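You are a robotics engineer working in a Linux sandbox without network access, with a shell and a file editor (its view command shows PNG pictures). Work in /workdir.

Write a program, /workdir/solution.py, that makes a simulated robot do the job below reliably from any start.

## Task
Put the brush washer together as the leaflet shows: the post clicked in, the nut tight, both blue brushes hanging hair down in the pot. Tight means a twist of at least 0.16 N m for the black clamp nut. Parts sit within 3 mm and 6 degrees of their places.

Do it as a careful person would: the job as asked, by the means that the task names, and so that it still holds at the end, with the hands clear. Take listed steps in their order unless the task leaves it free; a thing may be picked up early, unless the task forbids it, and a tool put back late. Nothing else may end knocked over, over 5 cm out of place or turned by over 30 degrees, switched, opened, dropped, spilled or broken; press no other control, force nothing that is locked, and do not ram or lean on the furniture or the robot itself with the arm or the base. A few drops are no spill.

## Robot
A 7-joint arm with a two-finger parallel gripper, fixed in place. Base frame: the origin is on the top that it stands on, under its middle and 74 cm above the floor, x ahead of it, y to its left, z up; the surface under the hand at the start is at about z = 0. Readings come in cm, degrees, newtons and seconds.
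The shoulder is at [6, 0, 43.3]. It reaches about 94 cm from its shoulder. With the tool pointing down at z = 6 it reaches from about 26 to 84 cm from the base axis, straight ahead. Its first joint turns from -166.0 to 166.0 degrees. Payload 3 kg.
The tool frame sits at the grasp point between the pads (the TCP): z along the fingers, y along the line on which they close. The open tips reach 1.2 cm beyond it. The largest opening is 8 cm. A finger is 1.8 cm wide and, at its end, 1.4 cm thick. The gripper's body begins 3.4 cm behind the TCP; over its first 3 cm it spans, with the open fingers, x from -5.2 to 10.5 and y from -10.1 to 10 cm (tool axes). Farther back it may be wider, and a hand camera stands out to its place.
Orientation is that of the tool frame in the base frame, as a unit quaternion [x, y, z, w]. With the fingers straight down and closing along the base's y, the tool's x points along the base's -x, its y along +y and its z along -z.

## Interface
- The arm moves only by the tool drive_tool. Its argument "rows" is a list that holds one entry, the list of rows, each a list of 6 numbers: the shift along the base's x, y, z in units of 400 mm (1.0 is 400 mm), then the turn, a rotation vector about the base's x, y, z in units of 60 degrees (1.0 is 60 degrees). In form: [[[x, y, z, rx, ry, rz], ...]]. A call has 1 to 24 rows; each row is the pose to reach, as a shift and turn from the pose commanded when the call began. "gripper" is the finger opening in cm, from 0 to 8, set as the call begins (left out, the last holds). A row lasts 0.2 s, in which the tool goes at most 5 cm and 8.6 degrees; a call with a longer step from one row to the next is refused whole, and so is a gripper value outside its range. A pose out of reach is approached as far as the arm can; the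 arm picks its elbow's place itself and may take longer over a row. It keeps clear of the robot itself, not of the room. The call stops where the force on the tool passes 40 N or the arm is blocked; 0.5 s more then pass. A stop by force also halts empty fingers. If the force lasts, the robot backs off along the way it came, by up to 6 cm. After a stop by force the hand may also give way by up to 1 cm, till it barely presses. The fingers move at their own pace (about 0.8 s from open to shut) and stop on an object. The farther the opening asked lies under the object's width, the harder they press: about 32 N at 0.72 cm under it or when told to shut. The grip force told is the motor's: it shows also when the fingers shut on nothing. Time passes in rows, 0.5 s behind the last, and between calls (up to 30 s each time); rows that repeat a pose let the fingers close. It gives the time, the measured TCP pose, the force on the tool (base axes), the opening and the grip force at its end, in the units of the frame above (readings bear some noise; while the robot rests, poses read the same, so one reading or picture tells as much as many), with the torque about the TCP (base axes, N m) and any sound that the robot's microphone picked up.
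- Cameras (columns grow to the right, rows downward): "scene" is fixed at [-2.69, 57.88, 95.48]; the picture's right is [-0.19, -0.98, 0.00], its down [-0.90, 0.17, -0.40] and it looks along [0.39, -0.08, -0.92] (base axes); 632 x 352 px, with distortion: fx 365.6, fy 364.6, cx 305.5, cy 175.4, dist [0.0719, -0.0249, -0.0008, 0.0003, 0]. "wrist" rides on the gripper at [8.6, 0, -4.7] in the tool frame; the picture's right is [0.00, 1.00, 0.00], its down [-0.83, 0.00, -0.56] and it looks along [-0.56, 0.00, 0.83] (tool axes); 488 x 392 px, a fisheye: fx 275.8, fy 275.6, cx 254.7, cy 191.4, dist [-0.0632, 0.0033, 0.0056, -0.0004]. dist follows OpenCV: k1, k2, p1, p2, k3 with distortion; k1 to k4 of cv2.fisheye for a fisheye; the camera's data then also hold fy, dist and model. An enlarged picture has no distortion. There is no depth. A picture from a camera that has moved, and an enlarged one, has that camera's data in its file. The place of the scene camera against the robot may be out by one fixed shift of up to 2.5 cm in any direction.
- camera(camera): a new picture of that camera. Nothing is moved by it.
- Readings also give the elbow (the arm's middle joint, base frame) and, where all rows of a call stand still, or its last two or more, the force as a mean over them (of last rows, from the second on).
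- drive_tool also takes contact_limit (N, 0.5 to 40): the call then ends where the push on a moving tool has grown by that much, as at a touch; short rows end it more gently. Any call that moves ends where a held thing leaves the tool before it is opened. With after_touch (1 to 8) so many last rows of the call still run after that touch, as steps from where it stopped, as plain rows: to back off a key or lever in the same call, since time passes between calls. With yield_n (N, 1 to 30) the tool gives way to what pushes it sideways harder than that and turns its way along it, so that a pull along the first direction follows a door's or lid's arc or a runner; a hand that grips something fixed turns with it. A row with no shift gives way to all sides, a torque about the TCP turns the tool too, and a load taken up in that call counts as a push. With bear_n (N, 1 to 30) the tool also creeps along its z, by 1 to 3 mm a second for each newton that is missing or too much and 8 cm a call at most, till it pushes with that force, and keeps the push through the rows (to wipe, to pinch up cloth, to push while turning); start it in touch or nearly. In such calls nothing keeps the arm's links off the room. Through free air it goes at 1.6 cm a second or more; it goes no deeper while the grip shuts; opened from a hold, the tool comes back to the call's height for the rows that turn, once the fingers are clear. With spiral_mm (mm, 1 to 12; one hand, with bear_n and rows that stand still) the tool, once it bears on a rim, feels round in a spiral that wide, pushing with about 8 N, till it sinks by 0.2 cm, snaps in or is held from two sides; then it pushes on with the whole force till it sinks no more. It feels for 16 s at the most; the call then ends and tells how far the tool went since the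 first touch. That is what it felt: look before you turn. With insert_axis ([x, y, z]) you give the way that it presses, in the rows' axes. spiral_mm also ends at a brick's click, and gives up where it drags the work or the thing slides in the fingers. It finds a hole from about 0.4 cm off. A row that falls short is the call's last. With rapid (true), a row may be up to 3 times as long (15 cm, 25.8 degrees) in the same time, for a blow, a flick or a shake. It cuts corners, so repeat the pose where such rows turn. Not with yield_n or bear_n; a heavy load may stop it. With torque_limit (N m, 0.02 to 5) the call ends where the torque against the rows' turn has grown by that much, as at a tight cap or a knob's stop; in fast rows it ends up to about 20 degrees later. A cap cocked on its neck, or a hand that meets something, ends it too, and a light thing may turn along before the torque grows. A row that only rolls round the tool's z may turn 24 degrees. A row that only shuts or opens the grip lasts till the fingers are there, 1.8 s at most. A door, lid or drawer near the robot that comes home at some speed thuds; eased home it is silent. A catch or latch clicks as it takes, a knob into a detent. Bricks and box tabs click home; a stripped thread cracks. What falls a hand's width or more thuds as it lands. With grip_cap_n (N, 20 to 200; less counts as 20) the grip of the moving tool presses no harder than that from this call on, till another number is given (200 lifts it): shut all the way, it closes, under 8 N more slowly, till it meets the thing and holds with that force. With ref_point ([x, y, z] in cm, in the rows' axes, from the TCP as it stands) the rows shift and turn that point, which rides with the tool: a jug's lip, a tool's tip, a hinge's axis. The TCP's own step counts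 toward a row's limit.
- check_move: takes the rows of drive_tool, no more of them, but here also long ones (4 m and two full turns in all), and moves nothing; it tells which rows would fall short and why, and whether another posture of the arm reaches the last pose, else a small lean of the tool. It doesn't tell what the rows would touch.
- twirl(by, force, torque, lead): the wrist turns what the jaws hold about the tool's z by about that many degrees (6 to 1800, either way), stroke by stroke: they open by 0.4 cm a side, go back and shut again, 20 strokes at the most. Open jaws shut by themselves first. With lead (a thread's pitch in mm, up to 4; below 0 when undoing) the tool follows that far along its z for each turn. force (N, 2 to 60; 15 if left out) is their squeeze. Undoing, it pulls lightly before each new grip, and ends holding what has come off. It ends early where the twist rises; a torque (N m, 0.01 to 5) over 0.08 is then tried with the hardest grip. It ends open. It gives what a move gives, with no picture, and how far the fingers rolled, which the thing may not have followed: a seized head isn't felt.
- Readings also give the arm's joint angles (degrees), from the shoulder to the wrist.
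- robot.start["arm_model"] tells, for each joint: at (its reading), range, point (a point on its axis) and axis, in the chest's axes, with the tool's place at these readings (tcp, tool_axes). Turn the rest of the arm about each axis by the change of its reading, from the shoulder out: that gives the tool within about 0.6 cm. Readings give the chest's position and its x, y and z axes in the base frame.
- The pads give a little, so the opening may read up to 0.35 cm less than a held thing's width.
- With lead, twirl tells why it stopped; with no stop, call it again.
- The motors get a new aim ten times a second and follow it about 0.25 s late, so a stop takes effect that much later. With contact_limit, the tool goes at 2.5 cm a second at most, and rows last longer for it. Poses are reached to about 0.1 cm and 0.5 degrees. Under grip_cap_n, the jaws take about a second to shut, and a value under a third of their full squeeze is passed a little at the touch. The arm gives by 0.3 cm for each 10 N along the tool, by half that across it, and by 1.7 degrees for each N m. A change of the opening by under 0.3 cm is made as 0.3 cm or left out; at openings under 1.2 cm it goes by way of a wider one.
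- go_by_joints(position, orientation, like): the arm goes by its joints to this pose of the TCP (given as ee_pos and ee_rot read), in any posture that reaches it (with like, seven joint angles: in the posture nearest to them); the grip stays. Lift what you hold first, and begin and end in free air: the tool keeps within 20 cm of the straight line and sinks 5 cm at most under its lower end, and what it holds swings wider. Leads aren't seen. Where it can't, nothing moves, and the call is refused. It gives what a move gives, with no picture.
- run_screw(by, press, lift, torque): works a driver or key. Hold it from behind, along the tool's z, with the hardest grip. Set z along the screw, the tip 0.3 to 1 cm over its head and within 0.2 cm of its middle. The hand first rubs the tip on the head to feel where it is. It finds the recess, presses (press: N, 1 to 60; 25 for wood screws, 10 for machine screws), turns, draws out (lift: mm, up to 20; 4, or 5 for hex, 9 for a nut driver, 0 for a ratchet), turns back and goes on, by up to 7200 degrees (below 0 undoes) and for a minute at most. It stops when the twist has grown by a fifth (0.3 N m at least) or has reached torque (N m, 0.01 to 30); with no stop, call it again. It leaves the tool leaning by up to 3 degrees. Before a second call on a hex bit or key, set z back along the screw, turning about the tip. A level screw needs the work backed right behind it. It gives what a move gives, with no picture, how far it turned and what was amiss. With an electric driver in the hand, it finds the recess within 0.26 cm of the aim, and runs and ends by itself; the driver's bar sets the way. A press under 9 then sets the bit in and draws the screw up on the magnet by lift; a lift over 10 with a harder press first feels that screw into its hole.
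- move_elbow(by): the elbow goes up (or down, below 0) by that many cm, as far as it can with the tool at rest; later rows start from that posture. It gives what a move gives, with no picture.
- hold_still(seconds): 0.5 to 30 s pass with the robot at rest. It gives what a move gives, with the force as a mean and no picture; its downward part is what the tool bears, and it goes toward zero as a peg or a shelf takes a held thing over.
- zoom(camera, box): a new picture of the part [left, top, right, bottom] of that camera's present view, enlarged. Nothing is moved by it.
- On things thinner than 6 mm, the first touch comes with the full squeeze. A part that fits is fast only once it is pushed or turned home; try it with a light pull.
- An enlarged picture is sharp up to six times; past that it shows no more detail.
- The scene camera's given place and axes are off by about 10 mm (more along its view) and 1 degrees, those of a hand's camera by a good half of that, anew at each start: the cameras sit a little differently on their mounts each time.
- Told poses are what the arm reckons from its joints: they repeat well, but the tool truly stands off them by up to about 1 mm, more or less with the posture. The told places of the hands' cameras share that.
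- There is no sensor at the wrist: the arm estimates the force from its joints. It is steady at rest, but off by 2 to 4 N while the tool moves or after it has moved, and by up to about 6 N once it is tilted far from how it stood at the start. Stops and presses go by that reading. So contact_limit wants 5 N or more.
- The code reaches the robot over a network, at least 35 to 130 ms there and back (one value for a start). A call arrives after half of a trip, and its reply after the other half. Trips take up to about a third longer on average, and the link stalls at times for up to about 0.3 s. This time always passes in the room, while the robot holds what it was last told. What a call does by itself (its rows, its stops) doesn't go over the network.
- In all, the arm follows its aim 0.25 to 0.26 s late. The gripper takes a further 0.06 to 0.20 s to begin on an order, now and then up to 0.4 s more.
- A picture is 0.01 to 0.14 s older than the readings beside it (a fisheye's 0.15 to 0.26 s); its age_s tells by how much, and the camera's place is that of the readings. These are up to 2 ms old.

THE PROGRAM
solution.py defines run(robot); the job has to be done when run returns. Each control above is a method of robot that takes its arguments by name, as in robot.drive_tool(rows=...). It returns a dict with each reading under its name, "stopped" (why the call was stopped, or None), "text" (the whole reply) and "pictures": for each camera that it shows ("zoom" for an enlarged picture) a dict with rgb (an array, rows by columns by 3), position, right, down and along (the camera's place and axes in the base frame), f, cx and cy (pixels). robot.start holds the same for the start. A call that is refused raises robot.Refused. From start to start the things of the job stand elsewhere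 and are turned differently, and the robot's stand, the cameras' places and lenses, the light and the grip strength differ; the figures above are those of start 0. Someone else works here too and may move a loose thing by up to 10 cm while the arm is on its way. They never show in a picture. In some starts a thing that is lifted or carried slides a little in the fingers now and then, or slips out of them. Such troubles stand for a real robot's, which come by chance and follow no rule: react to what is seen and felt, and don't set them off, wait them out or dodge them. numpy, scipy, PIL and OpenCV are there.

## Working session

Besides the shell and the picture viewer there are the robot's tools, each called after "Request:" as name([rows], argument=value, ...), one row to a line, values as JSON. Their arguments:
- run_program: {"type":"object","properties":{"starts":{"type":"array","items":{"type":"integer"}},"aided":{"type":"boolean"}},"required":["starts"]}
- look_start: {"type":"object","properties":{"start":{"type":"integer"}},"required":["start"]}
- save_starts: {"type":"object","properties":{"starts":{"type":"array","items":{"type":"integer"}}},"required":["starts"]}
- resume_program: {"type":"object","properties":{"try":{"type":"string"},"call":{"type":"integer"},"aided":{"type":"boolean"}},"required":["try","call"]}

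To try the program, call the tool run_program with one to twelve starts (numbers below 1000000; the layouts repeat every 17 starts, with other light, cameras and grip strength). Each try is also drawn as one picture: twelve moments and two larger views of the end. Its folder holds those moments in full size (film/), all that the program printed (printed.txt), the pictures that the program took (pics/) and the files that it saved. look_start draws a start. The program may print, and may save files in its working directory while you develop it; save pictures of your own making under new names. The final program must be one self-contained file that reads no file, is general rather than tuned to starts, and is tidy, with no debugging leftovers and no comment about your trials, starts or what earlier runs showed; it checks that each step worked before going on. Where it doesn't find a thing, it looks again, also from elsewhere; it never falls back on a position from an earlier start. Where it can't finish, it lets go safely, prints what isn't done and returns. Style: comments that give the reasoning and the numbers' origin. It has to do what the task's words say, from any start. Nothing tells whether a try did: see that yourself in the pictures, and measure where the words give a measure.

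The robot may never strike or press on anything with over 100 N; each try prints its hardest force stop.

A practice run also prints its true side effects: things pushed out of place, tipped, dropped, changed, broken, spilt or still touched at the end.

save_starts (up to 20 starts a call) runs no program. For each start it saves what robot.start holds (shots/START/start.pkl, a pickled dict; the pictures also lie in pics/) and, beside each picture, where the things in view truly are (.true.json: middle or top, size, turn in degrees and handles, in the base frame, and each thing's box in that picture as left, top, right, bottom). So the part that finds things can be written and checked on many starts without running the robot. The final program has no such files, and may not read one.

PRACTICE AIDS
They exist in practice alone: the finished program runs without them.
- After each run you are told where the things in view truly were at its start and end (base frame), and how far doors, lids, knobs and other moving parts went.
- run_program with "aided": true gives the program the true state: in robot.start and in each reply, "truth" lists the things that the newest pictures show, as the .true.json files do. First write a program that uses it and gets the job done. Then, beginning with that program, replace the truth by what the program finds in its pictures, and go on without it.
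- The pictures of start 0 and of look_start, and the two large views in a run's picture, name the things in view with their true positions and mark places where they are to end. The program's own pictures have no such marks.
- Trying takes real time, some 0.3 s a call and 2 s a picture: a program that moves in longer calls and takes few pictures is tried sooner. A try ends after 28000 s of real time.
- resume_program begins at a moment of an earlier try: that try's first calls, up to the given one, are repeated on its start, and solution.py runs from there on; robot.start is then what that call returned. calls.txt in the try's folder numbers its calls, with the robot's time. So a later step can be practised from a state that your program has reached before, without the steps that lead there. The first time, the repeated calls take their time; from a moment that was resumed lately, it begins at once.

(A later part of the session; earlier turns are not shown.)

```bash
cd /workdir && cat src/40_see.py src/45_find.py
```

```text
# ---------------------------------------------------------------- pictures

def nudge(x):
    """The small change of pose given as a shift and a rotation vector."""
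    return shift(*x[:3]) @ turn(*x[3:6])


def hand_solids(width):
    """What the hand hides from its own camera, in the tool frame: pads, their holders and the body."""
    fingers = [box(half_x, (outer - inner) / 2, back, front, y=side * (width + inner + outer) / 2)
               for side in (-1, 1)
               for half_x, inner, outer, back, front in ((1.0, -0.05, 1.5, -1.3, 1.3), (1.1, 0.5, 3.0, -3.4, -0.6))]
    return fingers + [box(1.5, 10.2, -12, -3.55)]


def colours_of(rgb):
    """Maps, 0 to 1, of how well each pixel has the colours of the parts.  The bare table counts as white."""
    rgb = cv2.GaussianBlur(rgb.astype(np.float32), (0, 0), 0.7)
    least = rgb.min(2)
    low, high = np.percentile(least, (70, 95))
    red, green, blue = np.moveaxis(rgb / np.maximum(rgb[(least >= low) & (least <= high)].mean(0), 1), 2, 0)
    light = (red + green + blue) / 3 + 0.02
    warm, yellow = (red - green) / light, (green - blue) / light

    def ramp(values, none, full):
        return np.clip((values - none) / (full - none), 0, 1)

    # The limits lie between what the parts, and the floor and furniture, showed under many lights.
    return {"green": ramp(warm, -0.02, -0.15) * ramp(yellow, -0.25, -0.1), "red": ramp(warm, 0.35, 0.7),
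            "blue": ramp(yellow, -0.1, -0.35), "wood": ramp(yellow, 0.1, 0.17) * ramp(warm, 0.6, 0.35) * (warm > 0),
            "black": ramp(light, 0.6, 0.35) * ramp(np.hypot(warm, yellow), 0.4, 0.2),
            "brown": ramp(warm, 0.08, 0.25), "grey": ramp(np.hypot(warm, yellow), 0.25, 0.12)}


class View:
    """A picture of the hand camera, with the tool's pose and what the hand hid at that time."""

    def __init__(self, picture, tool, mount, width):
        self.picture, self.tool, self.mount = picture, tool, mount
        self.size = np.array(picture["rgb"].shape[1::-1])
        self.hand = hand_solids(width)

    @cached_property
    def image(self):
        # The square root evens out the grain between dark and bright.
        return cv2.GaussianBlur(np.sqrt(self.picture["rgb"].astype(np.float32) / 255), (0, 0), 0.7)

    @cached_property
    def colours(self):
        return colours_of(self.picture["rgb"])

    @property
    def camera(self):
        return self.tool @ self.mount

    def project(self, points):
        """Pixels of points in the camera's frame."""
        lens = self.picture
        if "dist" not in lens:
            return lens["f"] * points[..., :2] / np.maximum(points[..., 2:], 0.1) + (lens["cx"], lens["cy"])
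        side = np.hypot(points[..., 0], points[..., 1]) + 1e-9
        angle = np.arctan2(side, points[..., 2])
        bent = angle * np.polyval([*lens["dist"][::-1], 1], angle ** 2) / side
        # The fisheye counts from the corner of its first pixel, the arrays from that pixel's middle.
        return points[..., :2] * bent[..., None] * (lens["f"], lens["fy"]) + (lens["cx"] - 0.5, lens["cy"] - 0.5)

    def pixels(self, points):
        return self.project(carry(inverse(self.camera), points))

    def covers(self, pixels):
        """Whether pixels lie in the picture, and off the fisheye's dark corners."""
        inside = ((pixels > 3) & (pixels < self.size - 4)).all(-1)
        if "dist" in self.picture:
            inside &= np.linalg.norm(pixels - (self.picture["cx"], self.picture["cy"]), axis=-1) < FISHEYE_RIM
        return inside

    def shows(self, points, things):
        """Whether points are in the picture and not behind the hand or one of the things."""
        seen = self.covers(self.pixels(points))
        screens = [(self.tool, self.hand)] + [(pose, bodies(name)) for name, pose in things.items()]
        for pose, solids in screens:
            back = inverse(pose)
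            local, eye = carry(back, points), carry(back, self.camera[:3, 3])
            for solid in solids:
                seen &= ~solid.hides(local, eye)
        return seen

    def open_to(self, things):
        """The map of a fisheye's pixels that neither the hand nor one of the things covers."""
        lens = self.picture
        columns, rows = (np.linspace(1, side - 2, side // 3) for side in self.size)
        bent = (np.stack(np.meshgrid(columns, rows), -1).reshape(-1, 2) - (lens["cx"], lens["cy"])) / lens["f"]
        angle = wanted = np.linalg.norm(bent, axis=1, keepdims=True)
        for _ in range(6):
            angle = wanted / np.polyval([*lens["dist"][::-1], 1], angle ** 2)
        far = carry(self.camera, 300 * np.c_[np.sin(angle) * unit(bent), np.cos(angle)])
        mask = self.shows(far, things).reshape(len(rows), len(columns)).astype(np.uint8)
        return cv2.erode(cv2.resize(mask, tuple(self.size), interpolation=cv2.INTER_NEAREST), np.ones((5, 5)))

    def edge_map(self, blur):
        """For each pixel the edge near it, as a vector of twice its angle, about 1 long if it is clear."""
        down, right = (slope - cv2.GaussianBlur(slope, (0, 0), 4) for slope in np.gradient(self.image, axis=(0, 1)))
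        xx, xy, yy = (right * right).sum(2), (right * down).sum(2), (down * down).sum(2)
        doubled = np.stack([xx - yy, 2 * xy], -1) / (xx + yy + FAINT ** 2)[..., None]
        return cv2.GaussianBlur(doubled, (0, 0), blur) * np.hypot(1, 0.6 * blur)

    def outline(self, name, pose, things, spacing=None):
        """The edges of a thing that should show: points and directions, in its own frame."""
        eye = carry(inverse(pose), self.camera[:3, 3])
        spacing = spacing or 5 * np.linalg.norm(eye) / self.picture["f"]      # five pixels
        points, ways = (np.concatenate(each) for each in
                        zip(*(solid.edges(eye, spacing) for solid in SOLIDS[kind(name)])))
        seen = self.shows(carry(pose, points), {**things, name: pose})
        return points[seen], ways[seen]

    def across(self, points, ways):
        """Pixels of edge points given in the camera's frame, and the directions square to the edges."""
        pixels = self.project(points)
        return pixels, unit(self.project(points + 0.02 * ways) - pixels)[..., ::-1] * (-1, 1)

    def seek(self, pixels, normals, reach):
        """Offsets along the normals to the best edge within reach pixels, and that edge's contrast."""
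        steps = np.linspace(-1, 1, 25) * (reach + 1)
        stride = steps[1] - steps[0]
        spots = (pixels[:, None, None] + normals[:, None, None] * steps[:, None, None]
                 + normals[:, None, None, ::-1] * (-1, 1) * np.arange(-2, 3)[:, None]).astype(np.float32)
        spots = spots.reshape(len(pixels), -1, 2)
        profile = cv2.remap(self.image, spots, None, cv2.INTER_LINEAR, borderMode=cv2.BORDER_REPLICATE)
        profile = profile.reshape(len(pixels), len(steps), 5, 3).mean(2)
        slope = np.linalg.norm(np.gradient(profile, axis=1), axis=2) / min(stride, 1)
        before, here, after = slope[:, :-2], slope[:, 1:-1], slope[:, 2:]
        # Of several edges a near one is preferred, unless it is much fainter.
        merit = ((here >= before) & (here > after)) * here * np.exp(-2 * (steps[1:-1] / reach) ** 2)
        best = np.arange(len(pixels)), merit.argmax(1)
        fine = 0.5 * (before - after)[best] / np.minimum((before - 2 * here + after)[best], -1e-9)
        return steps[1:-1][best[1]] + stride * fine.clip(-1, 1), here[best] * (merit[best] > 0)


FISHEYE_RIM = 255                        # pixels from the middle
CROWD = 25
FAINT = 0.012                            # an edge's least slope per pixel, about twice the grain's


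def fit(views, place, spread, reach, things):
    """Finds the unknowns that lay the edges of things on those in the pictures.

    place(x, view) gives the things' poses by name, and the camera's pose.  The unknowns are expected
    within spread of zero, the edges within reach cm of where they then lie.  Also gives the share of
    the edges that were found."""
    spread = np.array(spread, float)
    x = np.zeros(len(spread))
    outlines = [{name: view.outline(name, pose, {**things, **poses}) for name, pose in poses.items()}
                for view in views for poses in [place(x, view)[0]]]
    used = [(view, outline) for view, outline in zip(views, outlines) if sum(len(p) for p, _ in outline.values()) > 5]
    if not used:
        return x, 0.0

    def seen(x, view, outline):
        poses, camera = place(x * spread, view)
        frames = {name: inverse(camera) @ pose for name, pose in poses.items()}
        return (np.concatenate([carry(frames[name], points) for name, (points, _) in outline.items()]),
                np.concatenate([ways @ frames[name][:3, :3].T for name, (_, ways) in outline.items()]))

    for scale in reach * 0.62 ** np.arange(8):
        normal, pull, found, total = np.eye(len(x)), -x, 0, 0
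        for view, outline in used:
            points, ways = seen(x, view, outline)
            pixels, normals = view.across(points, ways)
            per_cm = view.picture["f"] / np.median(np.linalg.norm(points, axis=1))
            span = max(scale * per_cm, 2.0)
            offsets, contrast = view.seek(pixels, normals, span)
            slopes = np.stack([((view.project(seen(x + 0.01 * step, view, outline)[0]) - pixels) * normals).sum(1)
                               for step in np.eye(len(x))], 1) / 0.01
            # Edges that run alike tell much the same, so those of a rare direction are worth more.
            worth = np.minimum(CROWD / ((normals @ normals.T) ** 32).sum(1), 1)
            # Neighbouring points err alike, so each counts as good to a pixel or to 0.2 mm only.
            error = max(1.0, 0.02 * per_cm, span / 3)
            weights = worth * np.clip(contrast / FAINT - 0.7, 0, 2) / 2 / (1 + (2 * offsets / error) ** 2) / error ** 2
            normal += slopes.T @ (slopes * weights[:, None])
            pull += slopes.T @ (offsets * weights)
            found += worth @ ((contrast > FAINT) & (np.abs(offsets) < max(1.0, 0.03 * per_cm)))
            total += worth.sum()
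        x = x + np.linalg.solve(normal, pull)
    # A handful of points proves little, however well they fit.
    return x * spread, found / (total + 10)


# ---------------------------------------------------------------- finding things

class Looks:
    """What a thing shows to an eye, in its own frame: edges, and spots of known colour."""

    def __init__(self, parts, eye, seen=None):
        """parts gives the poses of the thing's parts by name; seen tells which points nothing else hides."""
        def shown(points):
            hidden = [solid.hides(carry(inverse(pose), points), carry(inverse(pose), eye))
                      for name, pose in parts.items() for solid in bodies(name)]
            return ~np.any(hidden + [np.zeros(len(points), bool) if seen is None else ~seen(points)], 0)

        points, ways, self.spots = [], [], []
        for name, pose in parts.items():
            for solid in SOLIDS[kind(name)]:
                edge, way = solid.edges(carry(inverse(pose), eye), 0.4)
                keep = shown(carry(pose, edge))
                points.append(carry(pose, edge[keep]))
                ways.append(way[keep] @ pose[:3, :3].T)
                if solid.colour and keep.any():
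                    inward = edge[keep] + 0.4 * (edge[keep].mean(0) - edge[keep])
                    self.spots += [(solid.colour, spot) for spot in carry(pose, evenly(inward, 8))]
        self.points, self.ways = evenly(np.concatenate(points), 120), evenly(np.concatenate(ways), 120)


def pick_out(image, pixels):
    """The image's values at the pixels, and zero outside it."""
    flat = pixels.reshape(-1, 2).astype(np.float32)
    values = [cv2.remap(image, chunk[None], None, cv2.INTER_NEAREST)[0]
              for chunk in np.array_split(flat, len(flat) // 30000 + 1)]
    return np.concatenate(values).reshape(*pixels.shape[:-1], *image.shape[2:])


def likeness(looks, poses, views, masks, grain, most=120):
    """For each pose, 0 to 1, how well the pictures show the thing there, give or take grain cm."""
    points, ways = evenly(looks.points, most), evenly(looks.ways, most)
    spots = [looks.spots[i] for i in evenly(np.arange(len(looks.spots)), most // 2)]
    edge, edge_seen, paint, paint_seen = np.zeros((4, len(poses)))
    for view, mask in zip(views, masks):
        frames = (inverse(view.camera) @ poses).astype(np.float32)
        turns, origins = frames[:, :3, :3].swapaxes(1, 2), frames[:, None, :3, 3]
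        pixels, normals = view.across(points.astype(np.float32) @ turns + origins, ways.astype(np.float32) @ turns)
        blur = 0.4 * grain * view.picture["f"] / np.median(np.linalg.norm(origins, axis=2))
        doubled, seen = pick_out(view.edge_map(max(blur, 0.8)), pixels), pick_out(mask, pixels)
        x, y = np.moveaxis(normals, -1, 0)
        edge += (seen * (doubled[..., 0] * (x * x - y * y) + doubled[..., 1] * 2 * x * y).clip(-0.3, 1)).mean(1)
        edge_seen += seen.mean(1)
        for colour, spot in spots:
            pixel = view.project(spot @ turns + origins[:, 0])
            seen = pick_out(mask, pixel) / len(spots)
            paint += seen * pick_out(view.colours[colour], pixel)
            paint_seen += seen
    # What only a part of one picture bears out counts for less than what several agree on.
    return edge.clip(0) / (edge_seen + 0.3) * (paint / (paint_seen + 0.1) if spots else 1)


def polish(looks, poses, views, masks, grain, spread, axes=np.eye(3)):
    """The likeliest pose, and its likeness, in an ever finer random search round the given ones.

    spread tells how far to search along and about each of the axes."""
    random = np.random.default_rng(0)
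    for scale in (1, 0.4, 0.16):
        poses = np.resize(poses[:100], (1500, 4, 4))
        moves = random.normal(size=(1500, 6)) * spread * scale
        moves[:100] = 0
        poses[:, :3, 3] += moves[:, :3] @ axes.T
        poses[:, :3, :3] = Rotation.from_rotvec(moves[:, 3:] @ axes.T, degrees=True).as_matrix() @ poses[:, :3, :3]
        scores = likeness(looks, poses, views, masks, grain * np.sqrt(scale))
        poses = poses[np.argsort(-scores)]
    return poses[0], scores.max()


def search(parts, resting, views, world, screens, middle, reach, grain=0.5, spins=True):
    """The likeliest pose, and its likeness, of a thing on the table within reach of a middle.

    resting is its pose on a table at height 0, but for where it stands and how it is turned."""
    looks = Looks(parts, carry(inverse(resting), 60 * UP))
    masks = [view.open_to(screens) for view in views]
    # Only where the pictures show the colour of its first spot can that spot be.
    colour, anchor = looks.spots[0]
    anchor = carry(resting, anchor)
    steps = np.arange(-reach, reach + grain, grain)
    places = np.stack(np.meshgrid(middle[0] + steps, middle[1] + steps, anchor[2] + world.table), -1).reshape(-1, 3)
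    seen, painted = np.zeros((2, len(places)))
    for view, mask in zip(views, masks):
        pixels = view.pixels(places)
        seen += pick_out(mask, pixels)
        painted += pick_out(mask * view.colours[colour], pixels)
    places = places[painted > 0.3 * np.maximum(seen, 1)]
    places = places[world.distance(places, {"table", "unknown"} | (set(world) - set(screens))) > 0.4]
    if not len(places):
        return None, 0.0
    radius = np.linalg.norm((carry(resting, looks.points) - anchor)[:, :2], axis=1).mean()
    yaws = np.linspace(0, 360, int(2 * np.pi * radius / grain) if spins else 1, endpoint=False)
    turned = np.array([turn(z=yaw) @ shift(*-anchor) @ resting for yaw in yaws])
    places = evenly(places, 200000 // len(yaws))
    poses = np.repeat(turned, len(places), 0)
    poses[:, :3, 3] += np.tile(places, (len(yaws), 1))
    poses = poses[np.argsort(-likeness(looks, poses, views, masks, grain, 16))[:2500]]
    poses = poses[np.argsort(-likeness(looks, poses, views, masks, grain))]
    return polish(looks, poses, views, masks, grain, np.array([0.6, 0.6, 0, 0, 0, 35 * spins / radius]) * grain)


def calibrate(views, foot, world):
    """The camera's true place on the hand, and the foot's pose, from pictures of the foot from many sides."""
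    corners = np.c_[SOLIDS["foot"][0].corners, np.full(4, FOOT_TOP)]
    # The foot lies flat, on a table at height zero as far as the arm can tell; the camera is off by about 0.5 cm and 0.7 degrees.
    spread = np.array([2, 2, 0.04, 0.03, 0.03, 4, 0.5, 0.5, 0.5, 0.7, 0.7, 0.7])
    sightings = []
    for view in views:
        pose, score = search({"foot": np.eye(4)}, np.eye(4), [view], world, {}, foot[:2, 3], 12)
        if score > 0.25 and pose[:3, 0] @ foot[:3, 0] > 0.95:
            x, _ = fit([view], lambda x, v: ({"foot": pose @ nudge(x)}, v.camera), [1, 1, 1, 1, 1, 2], 0.6, {})
            sightings.append((view, view.pixels(carry(pose @ nudge(x), corners))))

    def misses(x):
        pose, slip = foot @ nudge(x * spread), nudge((x * spread)[6:])
        return np.concatenate([x] + [(view.project(carry(inverse(view.camera @ slip) @ pose, corners)) - pixels).ravel()
                                     for view, pixels in sightings])

    x = least_squares(misses, np.zeros(12), loss="soft_l1").x * spread
    foot, slip = foot @ nudge(x), nudge(x[6:])
    x, share = fit(views, lambda x, v: ({"foot": foot @ nudge(x)}, v.camera @ slip @ nudge(x[6:])), spread, 0.2, {})
    return views[0].mount @ slip @ nudge(x[6:]), foot @ nudge(x), share
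```

```bash
cd /workdir && cat src/50_eye.py src/60_survey.py
```

```text
# ---------------------------------------------------------------- the hand camera

def camera_pose(picture):
    pose = shift(*picture["position"])
    pose[:3, :3] = Rotation.from_matrix(np.c_[picture["right"], picture["down"], picture["along"]]).as_matrix()
    return pose


class Eye:
    """Takes pictures with the hand camera and measures things in them."""

    def __init__(self, robot, arm):
        self.robot, self.arm = robot, arm
        self.told = inverse(arm.pose) @ camera_pose(robot.start["pictures"]["wrist"])
        self.mount = self.told.copy()    # shared by all views, so that calibrating it corrects them all

    def look(self):
        # A picture is older than the readings, so the arm has to stand for a moment.
        self.arm.note(self.robot.hold_still(seconds=0.5))
        picture = self.robot.camera(camera="wrist")["pictures"]["wrist"]
        # The camera's axes are told with more digits than the tool's.
        tool = camera_pose(picture) @ inverse(self.told)
        tool[:3, 3] = self.arm.pose[:3, 3]
        return View(picture, tool, self.mount, self.arm.width)

    def closer(self, view, parts, pose, things):
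        """The view and, if the parts are small in it, an enlargement of them."""
        poses = {name: pose @ at for name, at in parts.items()}
        pixels = np.concatenate([view.pixels(carry(at, view.outline(name, at, {**things, **poses})[0]))
                                 for name, at in poses.items()])
        if len(pixels) < 10:
            return [view]
        # Past six times an enlargement shows no more detail.
        half = max(np.ptp(pixels, axis=0).max() / 2 + 10, view.size[0] / 12)
        if half > 0.42 * view.size[1]:
            return [view]
        middle = np.clip((pixels.min(0) + pixels.max(0)) / 2, half, view.size - half)
        corners = np.r_[middle - half, middle + half].astype(int).tolist()
        picture = self.robot.zoom(camera="wrist", box=corners)["pictures"]["zoom"]
        return [view, View(picture, view.tool, self.mount, self.arm.width)]

    def would_see(self, tool, parts, things):
        """How many cm of the parts' edges a picture from that tool pose would show."""
        view = View(self.robot.start["pictures"]["wrist"], tool, self.mount, self.arm.width)
        things = {**things, **parts, **self.arm.holding(tool)}
        return sum(len(view.outline(name, pose, things, 0.5)[0]) / 2 for name, pose in parts.items())

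    def facing(self, point, yaw, lean, distance, off=15.0):
        """The tool pose from which the point is that far away, off degrees from the fingers' direction."""
        sight = distance * np.array([-np.sin(np.radians(off)), 0, np.cos(np.radians(off))])
        return shift(*point) @ fingers_down(yaw, lean) @ shift(*-(self.mount[:3, 3] + sight))


def measure(views, parts, pose, spread, things, frame=None, reach=0.3):
    """The pose that fits the pictures best, and the share of its edges that they show.

    The spread is along and about the axes of the frame, or of the base if none is given."""
    frame = shift(*pose[:3, 3]) if frame is None else frame

    def moved(x):
        return frame @ nudge(x) @ inverse(frame) @ pose

    x, share = fit(views, lambda x, view: ({name: moved(x) @ at for name, at in parts.items()}, view.camera),
                   spread, reach, things)
    return moved(x), share


def likelier(kept, rival):
    """Of two measurements the one that begins from the known pose, unless the other is clearly better."""
    return rival if rival[1] > kept[1] + 0.08 else kept


# ---------------------------------------------------------------- the survey

ITSELF = np.eye(4)
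ROUND = ("pot", "sieve", "nut")
# How the parts are laid out at first, and the least likeness at which each counts as found.
LAID_OUT = {"hanger": (ITSELF, 0.35), "block": (ITSELF, 0.33), "brush": (shift(z=BRUSH_ON_REST) @ turn(x=90), 0.15),
            "pot": (ITSELF, 0.35), "nut": (ITSELF, 0.3), "sieve": (ITSELF, 0.2)}


class Survey:
    """Finds the things on the table from high up, and keeps the world up to date."""

    def __init__(self, arm, eye, world):
        self.arm, self.eye, self.world = arm, eye, world
        self.shoulder = arm.planner.shoulder
        self.mounted = {"foot": ITSELF}  # the assembled parts' poses in the foot's frame
        self.ground = []                 # points that are known to lie on the table

    def azimuth(self, pose):
        x, y, _ = pose[:3, 3] - self.shoulder
        return np.degrees(np.arctan2(y, x))

    def overlook(self, azimuth):
        """A list of one view from high up and near the robot, or of none if the arm can't get there."""
        station = shift(*self.shoulder[:2], 50) @ turn(z=azimuth) @ shift(34) @ fingers_down(180, 15)
        return [] if self.arm.go([[station]]) is None else [self.eye.look()]

    def set_foot(self, foot):
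        self.world.update({name: foot @ at for name, at in self.mounted.items()})

    def begin(self):
        """Finds the foot, the leaflet and the wall, calibrates the camera, and then finds the parts."""
        arm, world = self.arm, self.world
        world["unknown"] = ITSELF
        if not arm.line(raised(arm.aim, max(45 - arm.aim[2, 3], 0))):
            raise Setback("the hand was stopped on its way up")
        views, ahead = [], self.azimuth(arm.pose)
        for offset in (0, 45, -45, 90, -90, 135, -135):
            views += self.overlook(ahead + offset)
            if self.find_foot(views, (0, 0), 100):
                break
        else:
            raise Setback("the foot was not found")
        ahead = self.azimuth(world["foot"])
        for offset in (30, -30, 0):
            views += self.overlook(ahead + offset)
        self.find_foot(views, (0, 0), 100)
        for offset in (60, -60, 90, -90):
            if self.find_leaflet(views):
                break
            views += self.overlook(ahead + offset)

        top = carry(world["foot"], FOOT_TOP * UP)
        for yaw, lean, distance in ((180, 0, 23), (270, -15, 24), (90, 0, 27), (0, 15, 25), (180, -20, 26)):
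            stations = [[self.eye.facing(top, ahead + yaw + more, lean, distance + back, max(15, lean + 10))]
                        for more in (0, -20, 20, -40) for back in (0, 5)]
            if arm.go(stations) is not None:
                views.append(self.eye.look())
        mount, foot, share = calibrate(views, world["foot"], world)
        say("calibrate", round(share, 2))
        if share < 0.6:
            raise Setback("the camera could not be calibrated on the foot")
        self.eye.mount[:], world.table = mount, foot[2, 3]
        self.set_foot(foot)
        self.find_leaflet(views)
        self.find_parts(views)
        self.ground = [np.r_[pose[:2, 3], world.table] for pose in world.but("robot", "leaflet").values()]

    def again(self, name, seat):
        """Looks the table over anew, and for the named part the washer too, round its seat."""
        ahead = self.azimuth(self.world["foot"])
        views = [view for offset in (30, -30, 0) for view in self.overlook(ahead + offset)]
        if not self.find_foot(views, self.world["foot"][:2, 3], 25):
            raise Setback("the foot was not found again")
        self.find_parts(views)

    def on_washer(self, pose):
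        return bool(SOLIDS["foot"][0].beside(carry(inverse(self.world["foot"]), pose[:3, 3])) < 0)

    def find_foot(self, views, middle, reach, load=()):
        screens = {name: self.world[name] for name in ("robot", "leaflet") if name in self.world} | dict(load)
        foot, score = search(self.mounted, ITSELF, views, self.world, screens, middle, reach, 1.0)
        if score > 0.3:
            self.set_foot(foot)
        return score > 0.3

    def find_leaflet(self, views):
        page, score = search({"page": ITSELF}, PAGE_SLOPE, views, self.world, {}, (0, 0), 130, 1.0)
        if score < 0.2:
            return False
        self.world["leaflet"] = page @ LEAFLET_OF_PAGE
        # The wall stands a hand's width behind the leaflet and meets the table in a dark line.
        stand = page @ inverse(PAGE_SLOPE)
        masks = [view.open_to(self.world.but()) for view in views]
        wall, score = polish(Looks({"skirting": ITSELF}, 60 * UP), [stand @ shift(y=31)], views, masks, 1.5,
                             np.array([0, 6, 0, 0, 0, 8]), stand[:3, :3])
        self.world["wall"] = wall if score > 0.25 else stand @ shift(y=24)
        return True

    def find_parts(self, views):
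        """Finds the parts that are not yet mounted; for missing ones it looks from further sides."""
        world = self.world
        loose = [name for name in ("hanger", "block", "brush 1", "brush 2", "pot", "nut", "sieve")
                 if name not in self.mounted]
        in_block = "post" not in self.mounted
        ahead = self.azimuth(world["foot"])
        for offsets in ((15, -15), (50, -50), ()):
            for name in loose + ["post"] * in_block:
                world.pop(name, None)
            # Each thing found hides its pixels from the searches that follow, so the plainest come first.
            for name in loose:
                resting, least = LAID_OUT[kind(name)]
                pose, score = search({name: ITSELF}, resting, views, world, world.but(), world["foot"][:2, 3], 60,
                                     spins=name not in ROUND)
                if score > least:
                    world[name] = pose
                    if name == "block" and in_block:
                        world["post"] = raised(pose, BLOCK_TOP)
            if all(name in world for name in loose):
                break
            for offset in offsets:
                views = views + self.overlook(ahead + offset)
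        if "rest" not in world and "brush 1" in world and "brush 2" in world:
            middle = (world["brush 1"] + world["brush 2"])[:3] @ (0, 0, 0.3, 0.5)
            world["rest"] = shift(*middle[:2], world.table) @ turn(z=heading(world["brush 1"]))
        world.pop("unknown", None)
```

```bash
cd /workdir && cat src/70_job.py
```

```text
# ---------------------------------------------------------------- handling the parts

class Handling(NamedTuple):
    """How a kind of part is gripped and set in."""
    spot: tuple                          # where the TCP goes, in the part's frame
    spins: tuple                         # turns of the hand about the part's axis that grip it alike
    leans: tuple                         # and its leans about the closing line
    opening: float                       # of the fingers, before and after the grip
    width: float                         # as the fingers read it when it is held
    entry: float                         # how far above its seat it first meets the other parts
    slack: float                         # how far above its seat it may come to a stop once it is in
    swing: float                         # how far it is apt to swing in the fingers between two looks
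    sides: tuple = (0.0,)                # how far beside the spot the fingers close


ANY_SPIN = tuple(range(0, 360, 30))
HANDLING = {
    # The pot is wider than the fingers open, so it is taken by its wall.
    "pot": Handling((0, 0, 4.2), ANY_SPIN, (0, 15, -15, 30, -30), 3.0, 0.4, 0.8, 0.4, 2, (3.98, -3.98)),
    "sieve": Handling((0, 0, 6.1), ANY_SPIN, (0, 15, -15, 30, -30, 42, -42), 3.0, 1.3, 5.8, 0.5, 2),
    "post": Handling((0, 0, 9.25), (0, 90, 180, 270), (0, 15, -15, 30, -30), 4.0, 1.6, 1.4, 0.6, 2),
    # The hanger's sides are parallel at its wide end only, far from its centre of weight.
    "hanger": Handling((7.95, 0, 1.0), (0, 180), (0, 10, -10, 20, -20, 30, -30), 8.0, 6.35, 2.0, 0.4, 8),
    # The nut slides over the stud's end till its thread bears, 0.6 above its seat.
    "nut": Handling((0, 0, 1.55), ANY_SPIN, (0, 15, -15, 30, -30), 5.0, 2.7, 1.0, 0.85, 1),
    # A brush is taken across its collar; the hand then lies nearly level when the brush hangs.
    "brush": Handling((0, 0, 1.6), tuple(range(0, 360, 15)), (75, 82, 90, 105, -65, -75, -90, -105),
                      3.0, 1.25, 8.5, 0.8, 4),
}
ORDER = ("pot", "sieve", "post", "hanger", "nut", "brush 1", "brush 2")
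WASHER = ("foot", "pot", "sieve", "post", "hanger")      # what the fingers come close to at a seat
STANDOFF = 9.0                           # the hand looks at a part from this far back
HOVER = 3.0                              # a carried part clears what it is to enter by this much
TOUCH = 7.0                              # a touch, clear of the 4 N that the force errs by in motion
TWIST = 0.3                              # N m: the 0.16 asked for, and the 0.12 that the reading errs by
IN_SIGHT = 20.0                          # so many cm of the washer's edges tell its place to about 1 mm
ATTEMPTS = 9
# Till the nut clamps it, the hanger droops as far as the play of its square hole lets it.
DROOP = shift(0.8) @ turn(y=6) @ shift(-0.8)


class Job:
    def __init__(self, robot):
        self.robot, self.world = robot, World()
        self.planner = Planner(robot.start, self.world)
        self.arm = Arm(robot, self.planner)
        self.eye = Eye(robot, self.arm)
        self.survey = Survey(self.arm, self.eye, self.world)
        self.mounted = self.survey.mounted
        self.origin = None               # where the held part was taken from
        self.bias = ITSELF               # what the pictures err by on the held part, in the tool frame

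    # ---- planning

    def seats(self, name):
        """The poses in the foot's frame in which the part would be mounted."""
        if name == "hanger":
            return [SEAT[name]]
        seat = SEAT.get(name)
        if kind(name) == "brush":
            holes = [SEAT["hanger"] @ shift(x, y, HANGER_TOP) for x, y in HOLES]
            holes = [at for at in holes if all(gap(at, other) > 2 for other in self.mounted.values())]
            # The hole farther from the robot is filled first, while no other brush stands in the way.
            seat = max(holes, key=lambda at: gap(self.world["foot"] @ at, shift(*self.planner.shoulder)))
        return [seat @ turn(z=spin) for spin in HANDLING[kind(name)].spins]

    def spare_places(self, name):
        """Poses for the part on a free spot of the table, between the places where things first stood."""
        ground = self.survey.ground
        spots = np.array([a + (b - a) * part for a in ground for b in ground for part in (0.25, 0.5)])
        room = self.world.distance(spots, ("table", name))
        # The arm is most at ease about 50 cm from its shoulder.
        ease = np.minimum(room, 14) - 0.3 * np.abs(np.linalg.norm((spots - self.planner.shoulder)[:, :2], axis=1) - 50)
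        return [shift(*spots[ease.argmax()]) @ turn(z=yaw) @ RESTING[kind(name)] @ turn(z=spin)
                for yaw in ANY_SPIN for spin in (HANDLING["brush"].spins if kind(name) == "brush" else (0,))]

    def grips(self, name):
        """The tool poses that would grip the part where it is, from above and clear of what it lies on."""
        how, pose = HANDLING[kind(name)], self.world[name]
        tips = [(x, y, FINGER_REACH) for x in (-FINGER_HALF, FINGER_HALF) for y in (-how.width / 2, how.width / 2)]
        tools = [pose @ shift(*how.spot) @ turn(z=spin) @ shift(y=side) @ fingers_down(0, lean)
                 for spin in how.spins for side in how.sides for lean in how.leans]
        floor = self.world.table + 0.15 + REST_FLOOR * (kind(name) == "brush" and pose[2, 3] > self.world.table + 1.2)
        return [raised(tool, max(floor - carry(tool, tips)[:, 2].min(), 0))
                for tool in tools if tool[2, 2] < -0.6 and abs(tool[2, 1]) < 0.3]

    def ways_in(self, name, hold, places, joints):
        """The hand's moves for those of the places it can serve: above one, down to it, and back from it.

        Gives the cost, index and first posture of the best."""
        how = HANDLING[kind(name)]
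        ways = [[raised(goal, how.entry + HOVER), goal, backed(goal, STANDOFF)] for goal in places @ inverse(hold)]
        costs, postures = self.planner.rate(ways, joints, how.opening, (*WASHER, "block", "rest"), load_of({name: hold}))
        return costs.min(), costs.argmin(), postures[costs.argmin()]

    def plan(self, name, places):
        """The grip and the posture that best serve both to take the part and to set it in one of the places."""
        how, world = HANDLING[kind(name)], self.world
        tools, beside = self.grips(name), (name, "block", "rest") + WASHER * self.survey.on_washer(world[name])
        if not tools:
            return None
        costs, postures = self.planner.rate([[backed(tool, STANDOFF), tool, raised(tool, how.entry + HOVER)]
                                             for tool in tools], self.arm.joints, how.opening, beside)
        costs += [8 * (1 + tool[2, 2]) + 5 * abs(tool[2, 1]) for tool in tools]      # upright is best
        pose, options = world.pop(name), []
        for i in np.argsort(costs)[:np.isfinite(costs).sum()]:
            cost = self.ways_in(name, inverse(tools[i]) @ pose, places, postures[i])[0]
            if np.isfinite(cost):
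                options.append((costs[i] + cost, i))
            if len(options) == 10:
                break
        world[name] = pose
        say("plan", name, [round(float(c), 1) for c, _ in sorted(options)[:1]], [ps(inverse(pose) @ tools[i]) for _, i in sorted(options)[:1]])
        return (tools[min(options)[1]], postures[min(options)[1]]) if options else None

    # ---- watching

    def sight(self, name, view):
        """Measures a part where it stands, in the view from the standoff; gives the pictures used."""
        world, expected = self.world, self.world[name]
        # The bright steel of the post hardly shows against the table; the block that it stands in does.
        in_block = name == "post" and "block" in world and gap(expected, world["block"]) < BLOCK_TOP + 0.5
        parts = {"block": shift(z=-BLOCK_TOP), name: ITSELF} if in_block else {name: ITSELF}
        resting = turn(z=-heading(expected)) @ shift(*-expected[:2, 3], -world.table) @ expected
        others = world.but(*parts)
        pose, score = search(parts, resting, [view], world, others, expected[:2, 3], 14, spins=name not in ROUND)
        if score < 0.15:
            raise Setback(f"the {name} is not where it was")
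        if name == "post" or name in ROUND:
            step = 90 if name == "post" else 0.1
            pose = pose @ turn(z=step * round((heading(expected) - heading(pose)) / step))
        views = self.eye.closer(view, parts, pose, others)
        pose, share = measure(views, parts, pose, (0.3, 0.3, 0.03, 0.1, 0.1, 2), others)
        world.update({part: pose @ at for part, at in parts.items()})
        say("sight", name, round(score, 2), round(share, 2), ps(inverse(expected) @ pose))
        if gap(pose, expected) > 2 or pose[:3, 0] @ expected[:3, 0] < 0.98:
            raise Setback(f"the {name} has moved")
        return parts, views

    def seen_hold(self, view):
        """The held part's pose in the hand, as the pictures show it."""
        (name, hold), = self.arm.held.items()
        how, tool, parts, others = HANDLING[kind(name)], view.tool, {name: self.bias @ hold}, self.world.but()
        # The fingers let it slide downwards and swing about their closing line.  Only a brush is
        # turned over in the air, so that it may have slid another way before.
        frame = tool @ turn(y=np.degrees(np.arctan2(-tool[2, 0], -tool[2, 2])))
        across = 0.4 if kind(name) == "brush" else 0.03
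        looks = Looks(parts, view.mount[:3, 3], lambda points: view.shows(carry(tool, points), others))
        rival, _ = polish(looks, [tool], [view], [view.open_to({})], 0.15,
                          np.array([across, 0, 0.8, 0, how.swing, 0]), frame[:3, :3])
        views = self.eye.closer(view, parts, tool, others)
        pose, share = likelier(*(measure(views, parts, start, (across / 2, 0.02, 0.2, 0.3, how.swing / 3, 0.3),
                                         others, frame, 0.15) for start in (tool, rival)))
        say("hold", name, round(share, 2), self.arm.width, ps(inverse(tool) @ pose))
        return inverse(tool) @ pose @ parts[name]

    def check_hold(self, view):
        """Corrects the held part's pose if it has moved in the fingers by more than the pictures err."""
        (name, hold), = self.arm.held.items()
        seen = inverse(self.bias) @ self.seen_hold(view)
        points = load_of({name: ITSELF})[:, :3]
        if np.linalg.norm(carry(seen, points) - carry(hold, points), axis=1).max() > 0.25:
            say("slip", name, ps(seen @ inverse(hold)))
            self.arm.held[name] = seen

    def landmarks(self):
        """What the washer is measured by: the foot, and the hanger once that is clamped to it."""
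        return {name: self.mounted[name] for name in ("foot", "hanger")[:1 + ("nut" in self.mounted)]}

    def washer_in_sight(self, tool):
        parts = {name: self.world[name] for name in self.landmarks()}
        return self.eye.would_see(tool, parts, self.world.but())

    def track_washer(self, view):
        """Measures the washer anew, if enough of it is in sight."""
        if self.washer_in_sight(view.tool) < IN_SIGHT:
            return
        world, parts, foot = self.world, self.landmarks(), self.world["foot"]
        load = self.arm.holding(view.tool)

        def measured():
            others = {**world.but(*parts), **load}
            return measure(self.eye.closer(view, parts, world["foot"], others), parts, world["foot"],
                           (0.15, 0.15, 1e-3, 1e-3, 1e-3, 0.7), others, reach=0.5)

        pose, share = measured()
        if share < 0.6 and self.survey.find_foot([view], foot[:2, 3], 14, load):
            pose, share = likelier((pose, share), measured())
        say("foot", round(share, 2), ps(inverse(foot) @ pose))
        self.survey.set_foot(pose if share > 0.45 else foot)
        if share <= 0.45 or gap(pose, foot) > 1.5:
            raise Setback("the washer is not where it was")

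    def observe(self):
        view = self.eye.look()
        self.check_hold(view)
        self.track_washer(view)

    def miss(self, name, place):
        """How far the held part is beside the place, and how far above it."""
        x, y, z = (self.arm.pose @ self.arm.held[name] - place)[:3, 3]
        return np.hypot(x, y), z

    # ---- taking

    def take(self, name, tool, posture):
        how, arm, world = HANDLING[kind(name)], self.arm, self.world
        grip = inverse(world[name]) @ tool
        arm.grip(how.opening)
        arm.travel(backed(tool, STANDOFF), posture)
        parts, views = self.sight(name, self.eye.look())
        tool = world[name] @ grip
        if not (arm.line(backed(tool, 5), contact_limit=TOUCH) and arm.line(backed(tool, 0.4), 0.4, contact_limit=TOUCH)):
            raise Setback(f"the hand met something on its way to the {name}")
        # A second look from so much nearer tells depth from place, and shows that the part is still there.
        others = world.but(*parts)
        near = self.eye.closer(self.eye.look(), parts, world[name], others)
        pose, share = measure(views + near, parts, world[name], (0.2, 0.2, 0.05, 0.1, 0.1, 1), others)
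        still = measure(near, parts, pose, (0.03,) * 6, others, reach=0.05)[1]
        say("near", name, round(share, 2), round(still, 2), ps(inverse(world[name]) @ pose))
        if still < 0.25:
            raise Setback(f"the {name} is not between the fingers")
        world[name] = pose
        arm.aim = arm.pose
        if not arm.line(pose @ grip, 0.15, rest=1, contact_limit=TOUCH):
            arm.line(backed(arm.pose, 0.1))
        # Closing, the fingers centre the part between them and square it; the rest stays as it was.
        x, _, z = (inverse(arm.pose) @ pose @ grip)[:3, 3]
        width = arm.grip(0)
        say("width", name, width, arm.force)
        if abs(width - how.width) > 0.25:
            arm.grip(how.opening)
            raise Setback(f"the fingers closed to {width:.1f} cm on the {name}")
        self.origin, self.bias = world.pop(name), ITSELF
        arm.held = {name: shift(x, 0, z) @ inverse(grip)}
        # It has not been lifted yet, so whatever else the pictures show is their own error.
        self.bias = self.seen_hold(self.eye.look()) @ inverse(arm.held[name])

    def lift(self, name):
        if not self.arm.line(raised(self.arm.aim, HANDLING[kind(name)].entry + HOVER), 0.8):
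            raise Setback(f"the {name} is caught on something")
        self.check_hold(self.eye.look())

    def fetch(self, name):
        """Grips the part so that it can be mounted; if no grip serves, it is first moved to a handier place."""
        if name not in self.world:
            raise Setback(f"the {name} was not found")
        plan = self.plan(name, self.world["foot"] @ self.seats(name))
        if plan is None:
            places = self.spare_places(name)
            plan = self.plan(name, places)
            if plan:
                self.take(name, *plan)
                self.lift(name)
                self.set_aside(name, places)
                plan = self.plan(name, self.world["foot"] @ self.seats(name))
        if plan is None:
            raise Setback(f"the {name} can't be gripped where it is")
        self.take(name, *plan)

    # ---- setting down

    def way_to(self, name, places):
        """Which of the places the held part is best brought to, and the hand's pose and posture above it."""
        hold = self.arm.held[name]
        cost, choice, posture = self.ways_in(name, hold, places, self.arm.joints)
        if np.isinf(cost):
            raise Setback(f"the {name} can't be brought to its place as it is held")
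        return choice, raised(places[choice] @ inverse(hold), HANDLING[kind(name)].entry + HOVER), posture

    def vantage(self, above, posture):
        """A pose and posture near the given ones, from which the hand and its load leave the washer in sight."""
        tools = [shift(*carry(turn(z=azimuth), (out, 0, up))) @ above
                 for azimuth in ANY_SPIN for out in (7, 13) for up in (-7, 0, 6)]
        costs, postures = self.planner.rate([[tool] for tool in tools], posture, self.arm.width, load=self.arm.load + (0, 0, 0, 2))
        for i in np.flatnonzero(np.isfinite(costs)):
            seen = self.washer_in_sight(tools[i])
            costs[i] += 0.1 * gap(tools[i], above) - 0.15 * min(seen, 50) if seen > IN_SIGHT + 3 else np.inf
        say("vantage", round(costs.min(), 1), (tools[costs.argmin()] - above)[:3, 3].round(), self.washer_in_sight(tools[costs.argmin()]))
        return (tools[costs.argmin()], postures[costs.argmin()]) if np.isfinite(costs.min()) else (above, posture)

    def lower(self, goal):
        """Lowers the hand till it touches; tells how far above the goal that is."""
        touched = not self.arm.line(raised(goal, -0.2), 0.15, contact_limit=TOUCH)
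        say("lower", touched, round(self.arm.pose[2, 3] - goal[2, 3], 2), ps(inverse(goal) @ self.arm.pose), self.arm.force)
        return self.arm.pose[2, 3] - goal[2, 3]

    def settle(self, name, place):
        """Sets the held part down from above the place, which is a function since the washer may shift."""
        how, arm = HANDLING[kind(name)], self.arm
        # It stops once on the way, since a part that has slid in the fingers comes down sooner.
        for height in (1.2, 0.3):
            arm.line(raised(place() @ inverse(arm.held[name]), how.entry + height), 1.0, rest=1, contact_limit=2 * TOUCH)
            if height > 1:
                self.observe()
                # Steering from where the hand truly stands takes out what the arm falls short by.
                arm.aim = arm.pose
        goal = place() @ inverse(arm.held[name])
        if self.lower(goal) > how.slack and name in ("pot", "post", "nut"):
            arm.note(self.robot.drive_tool(rows=[[[0.0] * 6] * 3], bear_n=8, spiral_mm=4, insert_axis=[0, 0, -1]))
            arm.aim = arm.pose
            say("spiral", arm.reply["stopped"], ps(inverse(goal) @ arm.pose))
            self.lower(raised(arm.pose, goal[2, 3] - arm.pose[2, 3]))
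        self.observe()
        beside, above = self.miss(name, place())
        say("miss", name, round(beside, 2), round(above, 2))
        if beside > 0.8 or above > how.slack:
            raise Setback(f"the {name} stopped {above:.1f} cm above its place and {beside:.1f} cm beside it")

    def insert(self, name):
        """Carries the held part to the washer, sets it in, and gives its seat."""
        arm, world, seats = self.arm, self.world, self.seats(name)
        choice, above, posture = self.way_to(name, world["foot"] @ seats)
        hidden = self.washer_in_sight(above) < IN_SIGHT + 3
        arm.travel(*(self.vantage(above, posture) if hidden else (above, posture)))
        self.observe()
        if hidden:
            arm.travel(above, posture)
            self.check_hold(self.eye.look())
        self.settle(name, lambda: world["foot"] @ seats[choice])
        return seats[choice]

    def set_aside(self, name, places):
        """Puts the held part down in one of the places."""
        choice, above, posture = self.way_to(name, places)
        self.arm.travel(above, posture)
        self.check_hold(self.eye.look())
        self.settle(name, lambda: places[choice])
        self.world[name] = self.arm.holding(self.arm.pose)[name]
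        self.let_go(name)

    def let_go(self, name):
        self.arm.held = {}
        self.arm.grip(HANDLING[kind(name)].opening)
        self.arm.line(backed(self.arm.aim, STANDOFF), 1.5)

    # ---- fastening

    def press_home(self):
        """Presses the post down ever harder, till it clicks."""
        arm = self.arm
        touch, resting = arm.aim, arm.force[2]
        # The arm gives by 0.3 cm for each 10 N, and the click takes 25 N at the most.
        for depth in np.arange(0.3, 2.6, 0.15):
            if "snap" in arm.heard or arm.force[2] - resting > 30 or not arm.line(raised(touch, -depth), 0.1, rest=2):
                break
        say("press", arm.heard.strip(), arm.force, round(depth, 2))
        arm.line(raised(arm.aim, arm.pose[2, 3] - arm.aim[2, 3]), 0.2)
        if "snap" not in arm.heard:
            raise Setback("the post did not click in")

    def tighten(self):
        """Screws down the nut that sits on the stud, with the hand upright."""
        arm, how = self.arm, HANDLING["nut"]
        upright = shift(*carry(arm.pose @ arm.held.pop("nut"), how.spot)) @ fingers_down(heading(arm.pose))
        if tilt(inverse(upright) @ arm.pose) > 2 or gap(upright, arm.pose) > 0.2:
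            arm.grip(how.opening)
            arm.line(upright, 0.5, rest=1)
        seated = carry(self.world["foot"] @ SEAT["nut"], how.spot)[2]
        # It has six turns to go, and one call of the twirl makes at least two.
        for _ in range(6):
            reply = arm.note(self.robot.twirl(by=1800, force=15, torque=TWIST, lead=10 * PITCH))
            arm.aim = arm.pose
            say("twirl", reply["fingers rolled"], reply["stopped"], round(arm.pose[2, 3] - seated, 2), ps(inverse(upright) @ arm.pose))
            if reply["stopped"] and "twist" not in reply["stopped"]:
                raise Setback(f"the nut could not be turned ({reply['stopped']})")
            if reply["stopped"] and arm.pose[2, 3] < seated + 0.55:
                self.mounted["hanger"] = SEAT["hanger"]
                return
            if arm.pose[2, 3] < seated - 0.3:
                break
        raise Setback("the nut did not come tight")

    def confirm(self, name, seat):
        """Checks in the pictures that the part that was let go sits in its seat."""
        world, view = self.world, self.eye.look()
        seat = seat @ DROOP if name == "hanger" else seat
        self.survey.set_foot(world["foot"])
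        world[name] = world["foot"] @ seat
        self.track_washer(view)
        # A nut that is tight has drawn the hanger level.
        for part in (name, "hanger")[:1 + (name == "nut")]:
            parts, others = {part: ITSELF}, world.but(part)
            place = world["foot"] @ (seat if part == name else self.mounted[part])
            pose, share = measure(self.eye.closer(view, parts, place, others), parts, place,
                                  (0.15, 0.15, 0.1, 2, 2, 2), others)
            say("confirm", part, round(share, 2), ps(inverse(place) @ pose))
            if share < 0.4 or gap(pose, place) > 0.4 or tilt(inverse(place) @ pose) > 4:
                raise Setback(f"the {part} does not sit as it should")
        self.mounted[name] = seat
        self.survey.set_foot(world["foot"])

    # ---- the whole

    def mount(self, name):
        if not self.arm.held:
            self.fetch(name)
        seat = self.seats(name)[0]
        beside, above = self.miss(name, self.world["foot"] @ seat)
        # A part that already sits in its seat may be fast there, and is not pulled at.
        if beside > 0.3 or above > HANDLING[kind(name)].slack:
            self.lift(name)
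            seat = self.insert(name)
        if name == "post":
            self.press_home()
        if name == "nut":
            self.tighten()
        self.let_go(name)
        self.confirm(name, seat)

    def recover(self, name, attempt):
        """A part in the hand is tried twice more and then put back.  With the hand empty, all is looked for anew."""
        arm = self.arm
        if arm.held and attempt % 3 == 0:
            self.lift(name)
            self.set_aside(name, [self.origin])
        if not arm.held:
            arm.grip(max(arm.opening, HANDLING[kind(name)].opening))
            arm.line(backed(arm.aim, 6), 1.0, contact_limit=2 * TOUCH)
            self.survey.again(name, self.seats(name)[0])

    def persist(self, step, failure):
        """Runs step(attempt) till it passes without a setback."""
        for attempt in range(ATTEMPTS):
            try:
                return step(attempt)
            except Setback as setback:
                print(f"Setback: {setback}.")
                say("setback", setback)
        raise Setback(failure)

    def assemble(self):
        self.persist(lambda attempt: self.survey.begin(), "the table could not be surveyed")
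        for name in ORDER:
            def step(attempt):
                say("==", name, attempt)
                if attempt:
                    self.recover(name, attempt)
                self.mount(name)
            self.persist(step, f"the {name} could not be mounted")


RESTING = {"brush": shift(z=0.7) @ turn(x=90), "pot": ITSELF, "sieve": ITSELF, "hanger": ITSELF, "nut": ITSELF, "post": shift(z=-POST_BOTTOM)}
```

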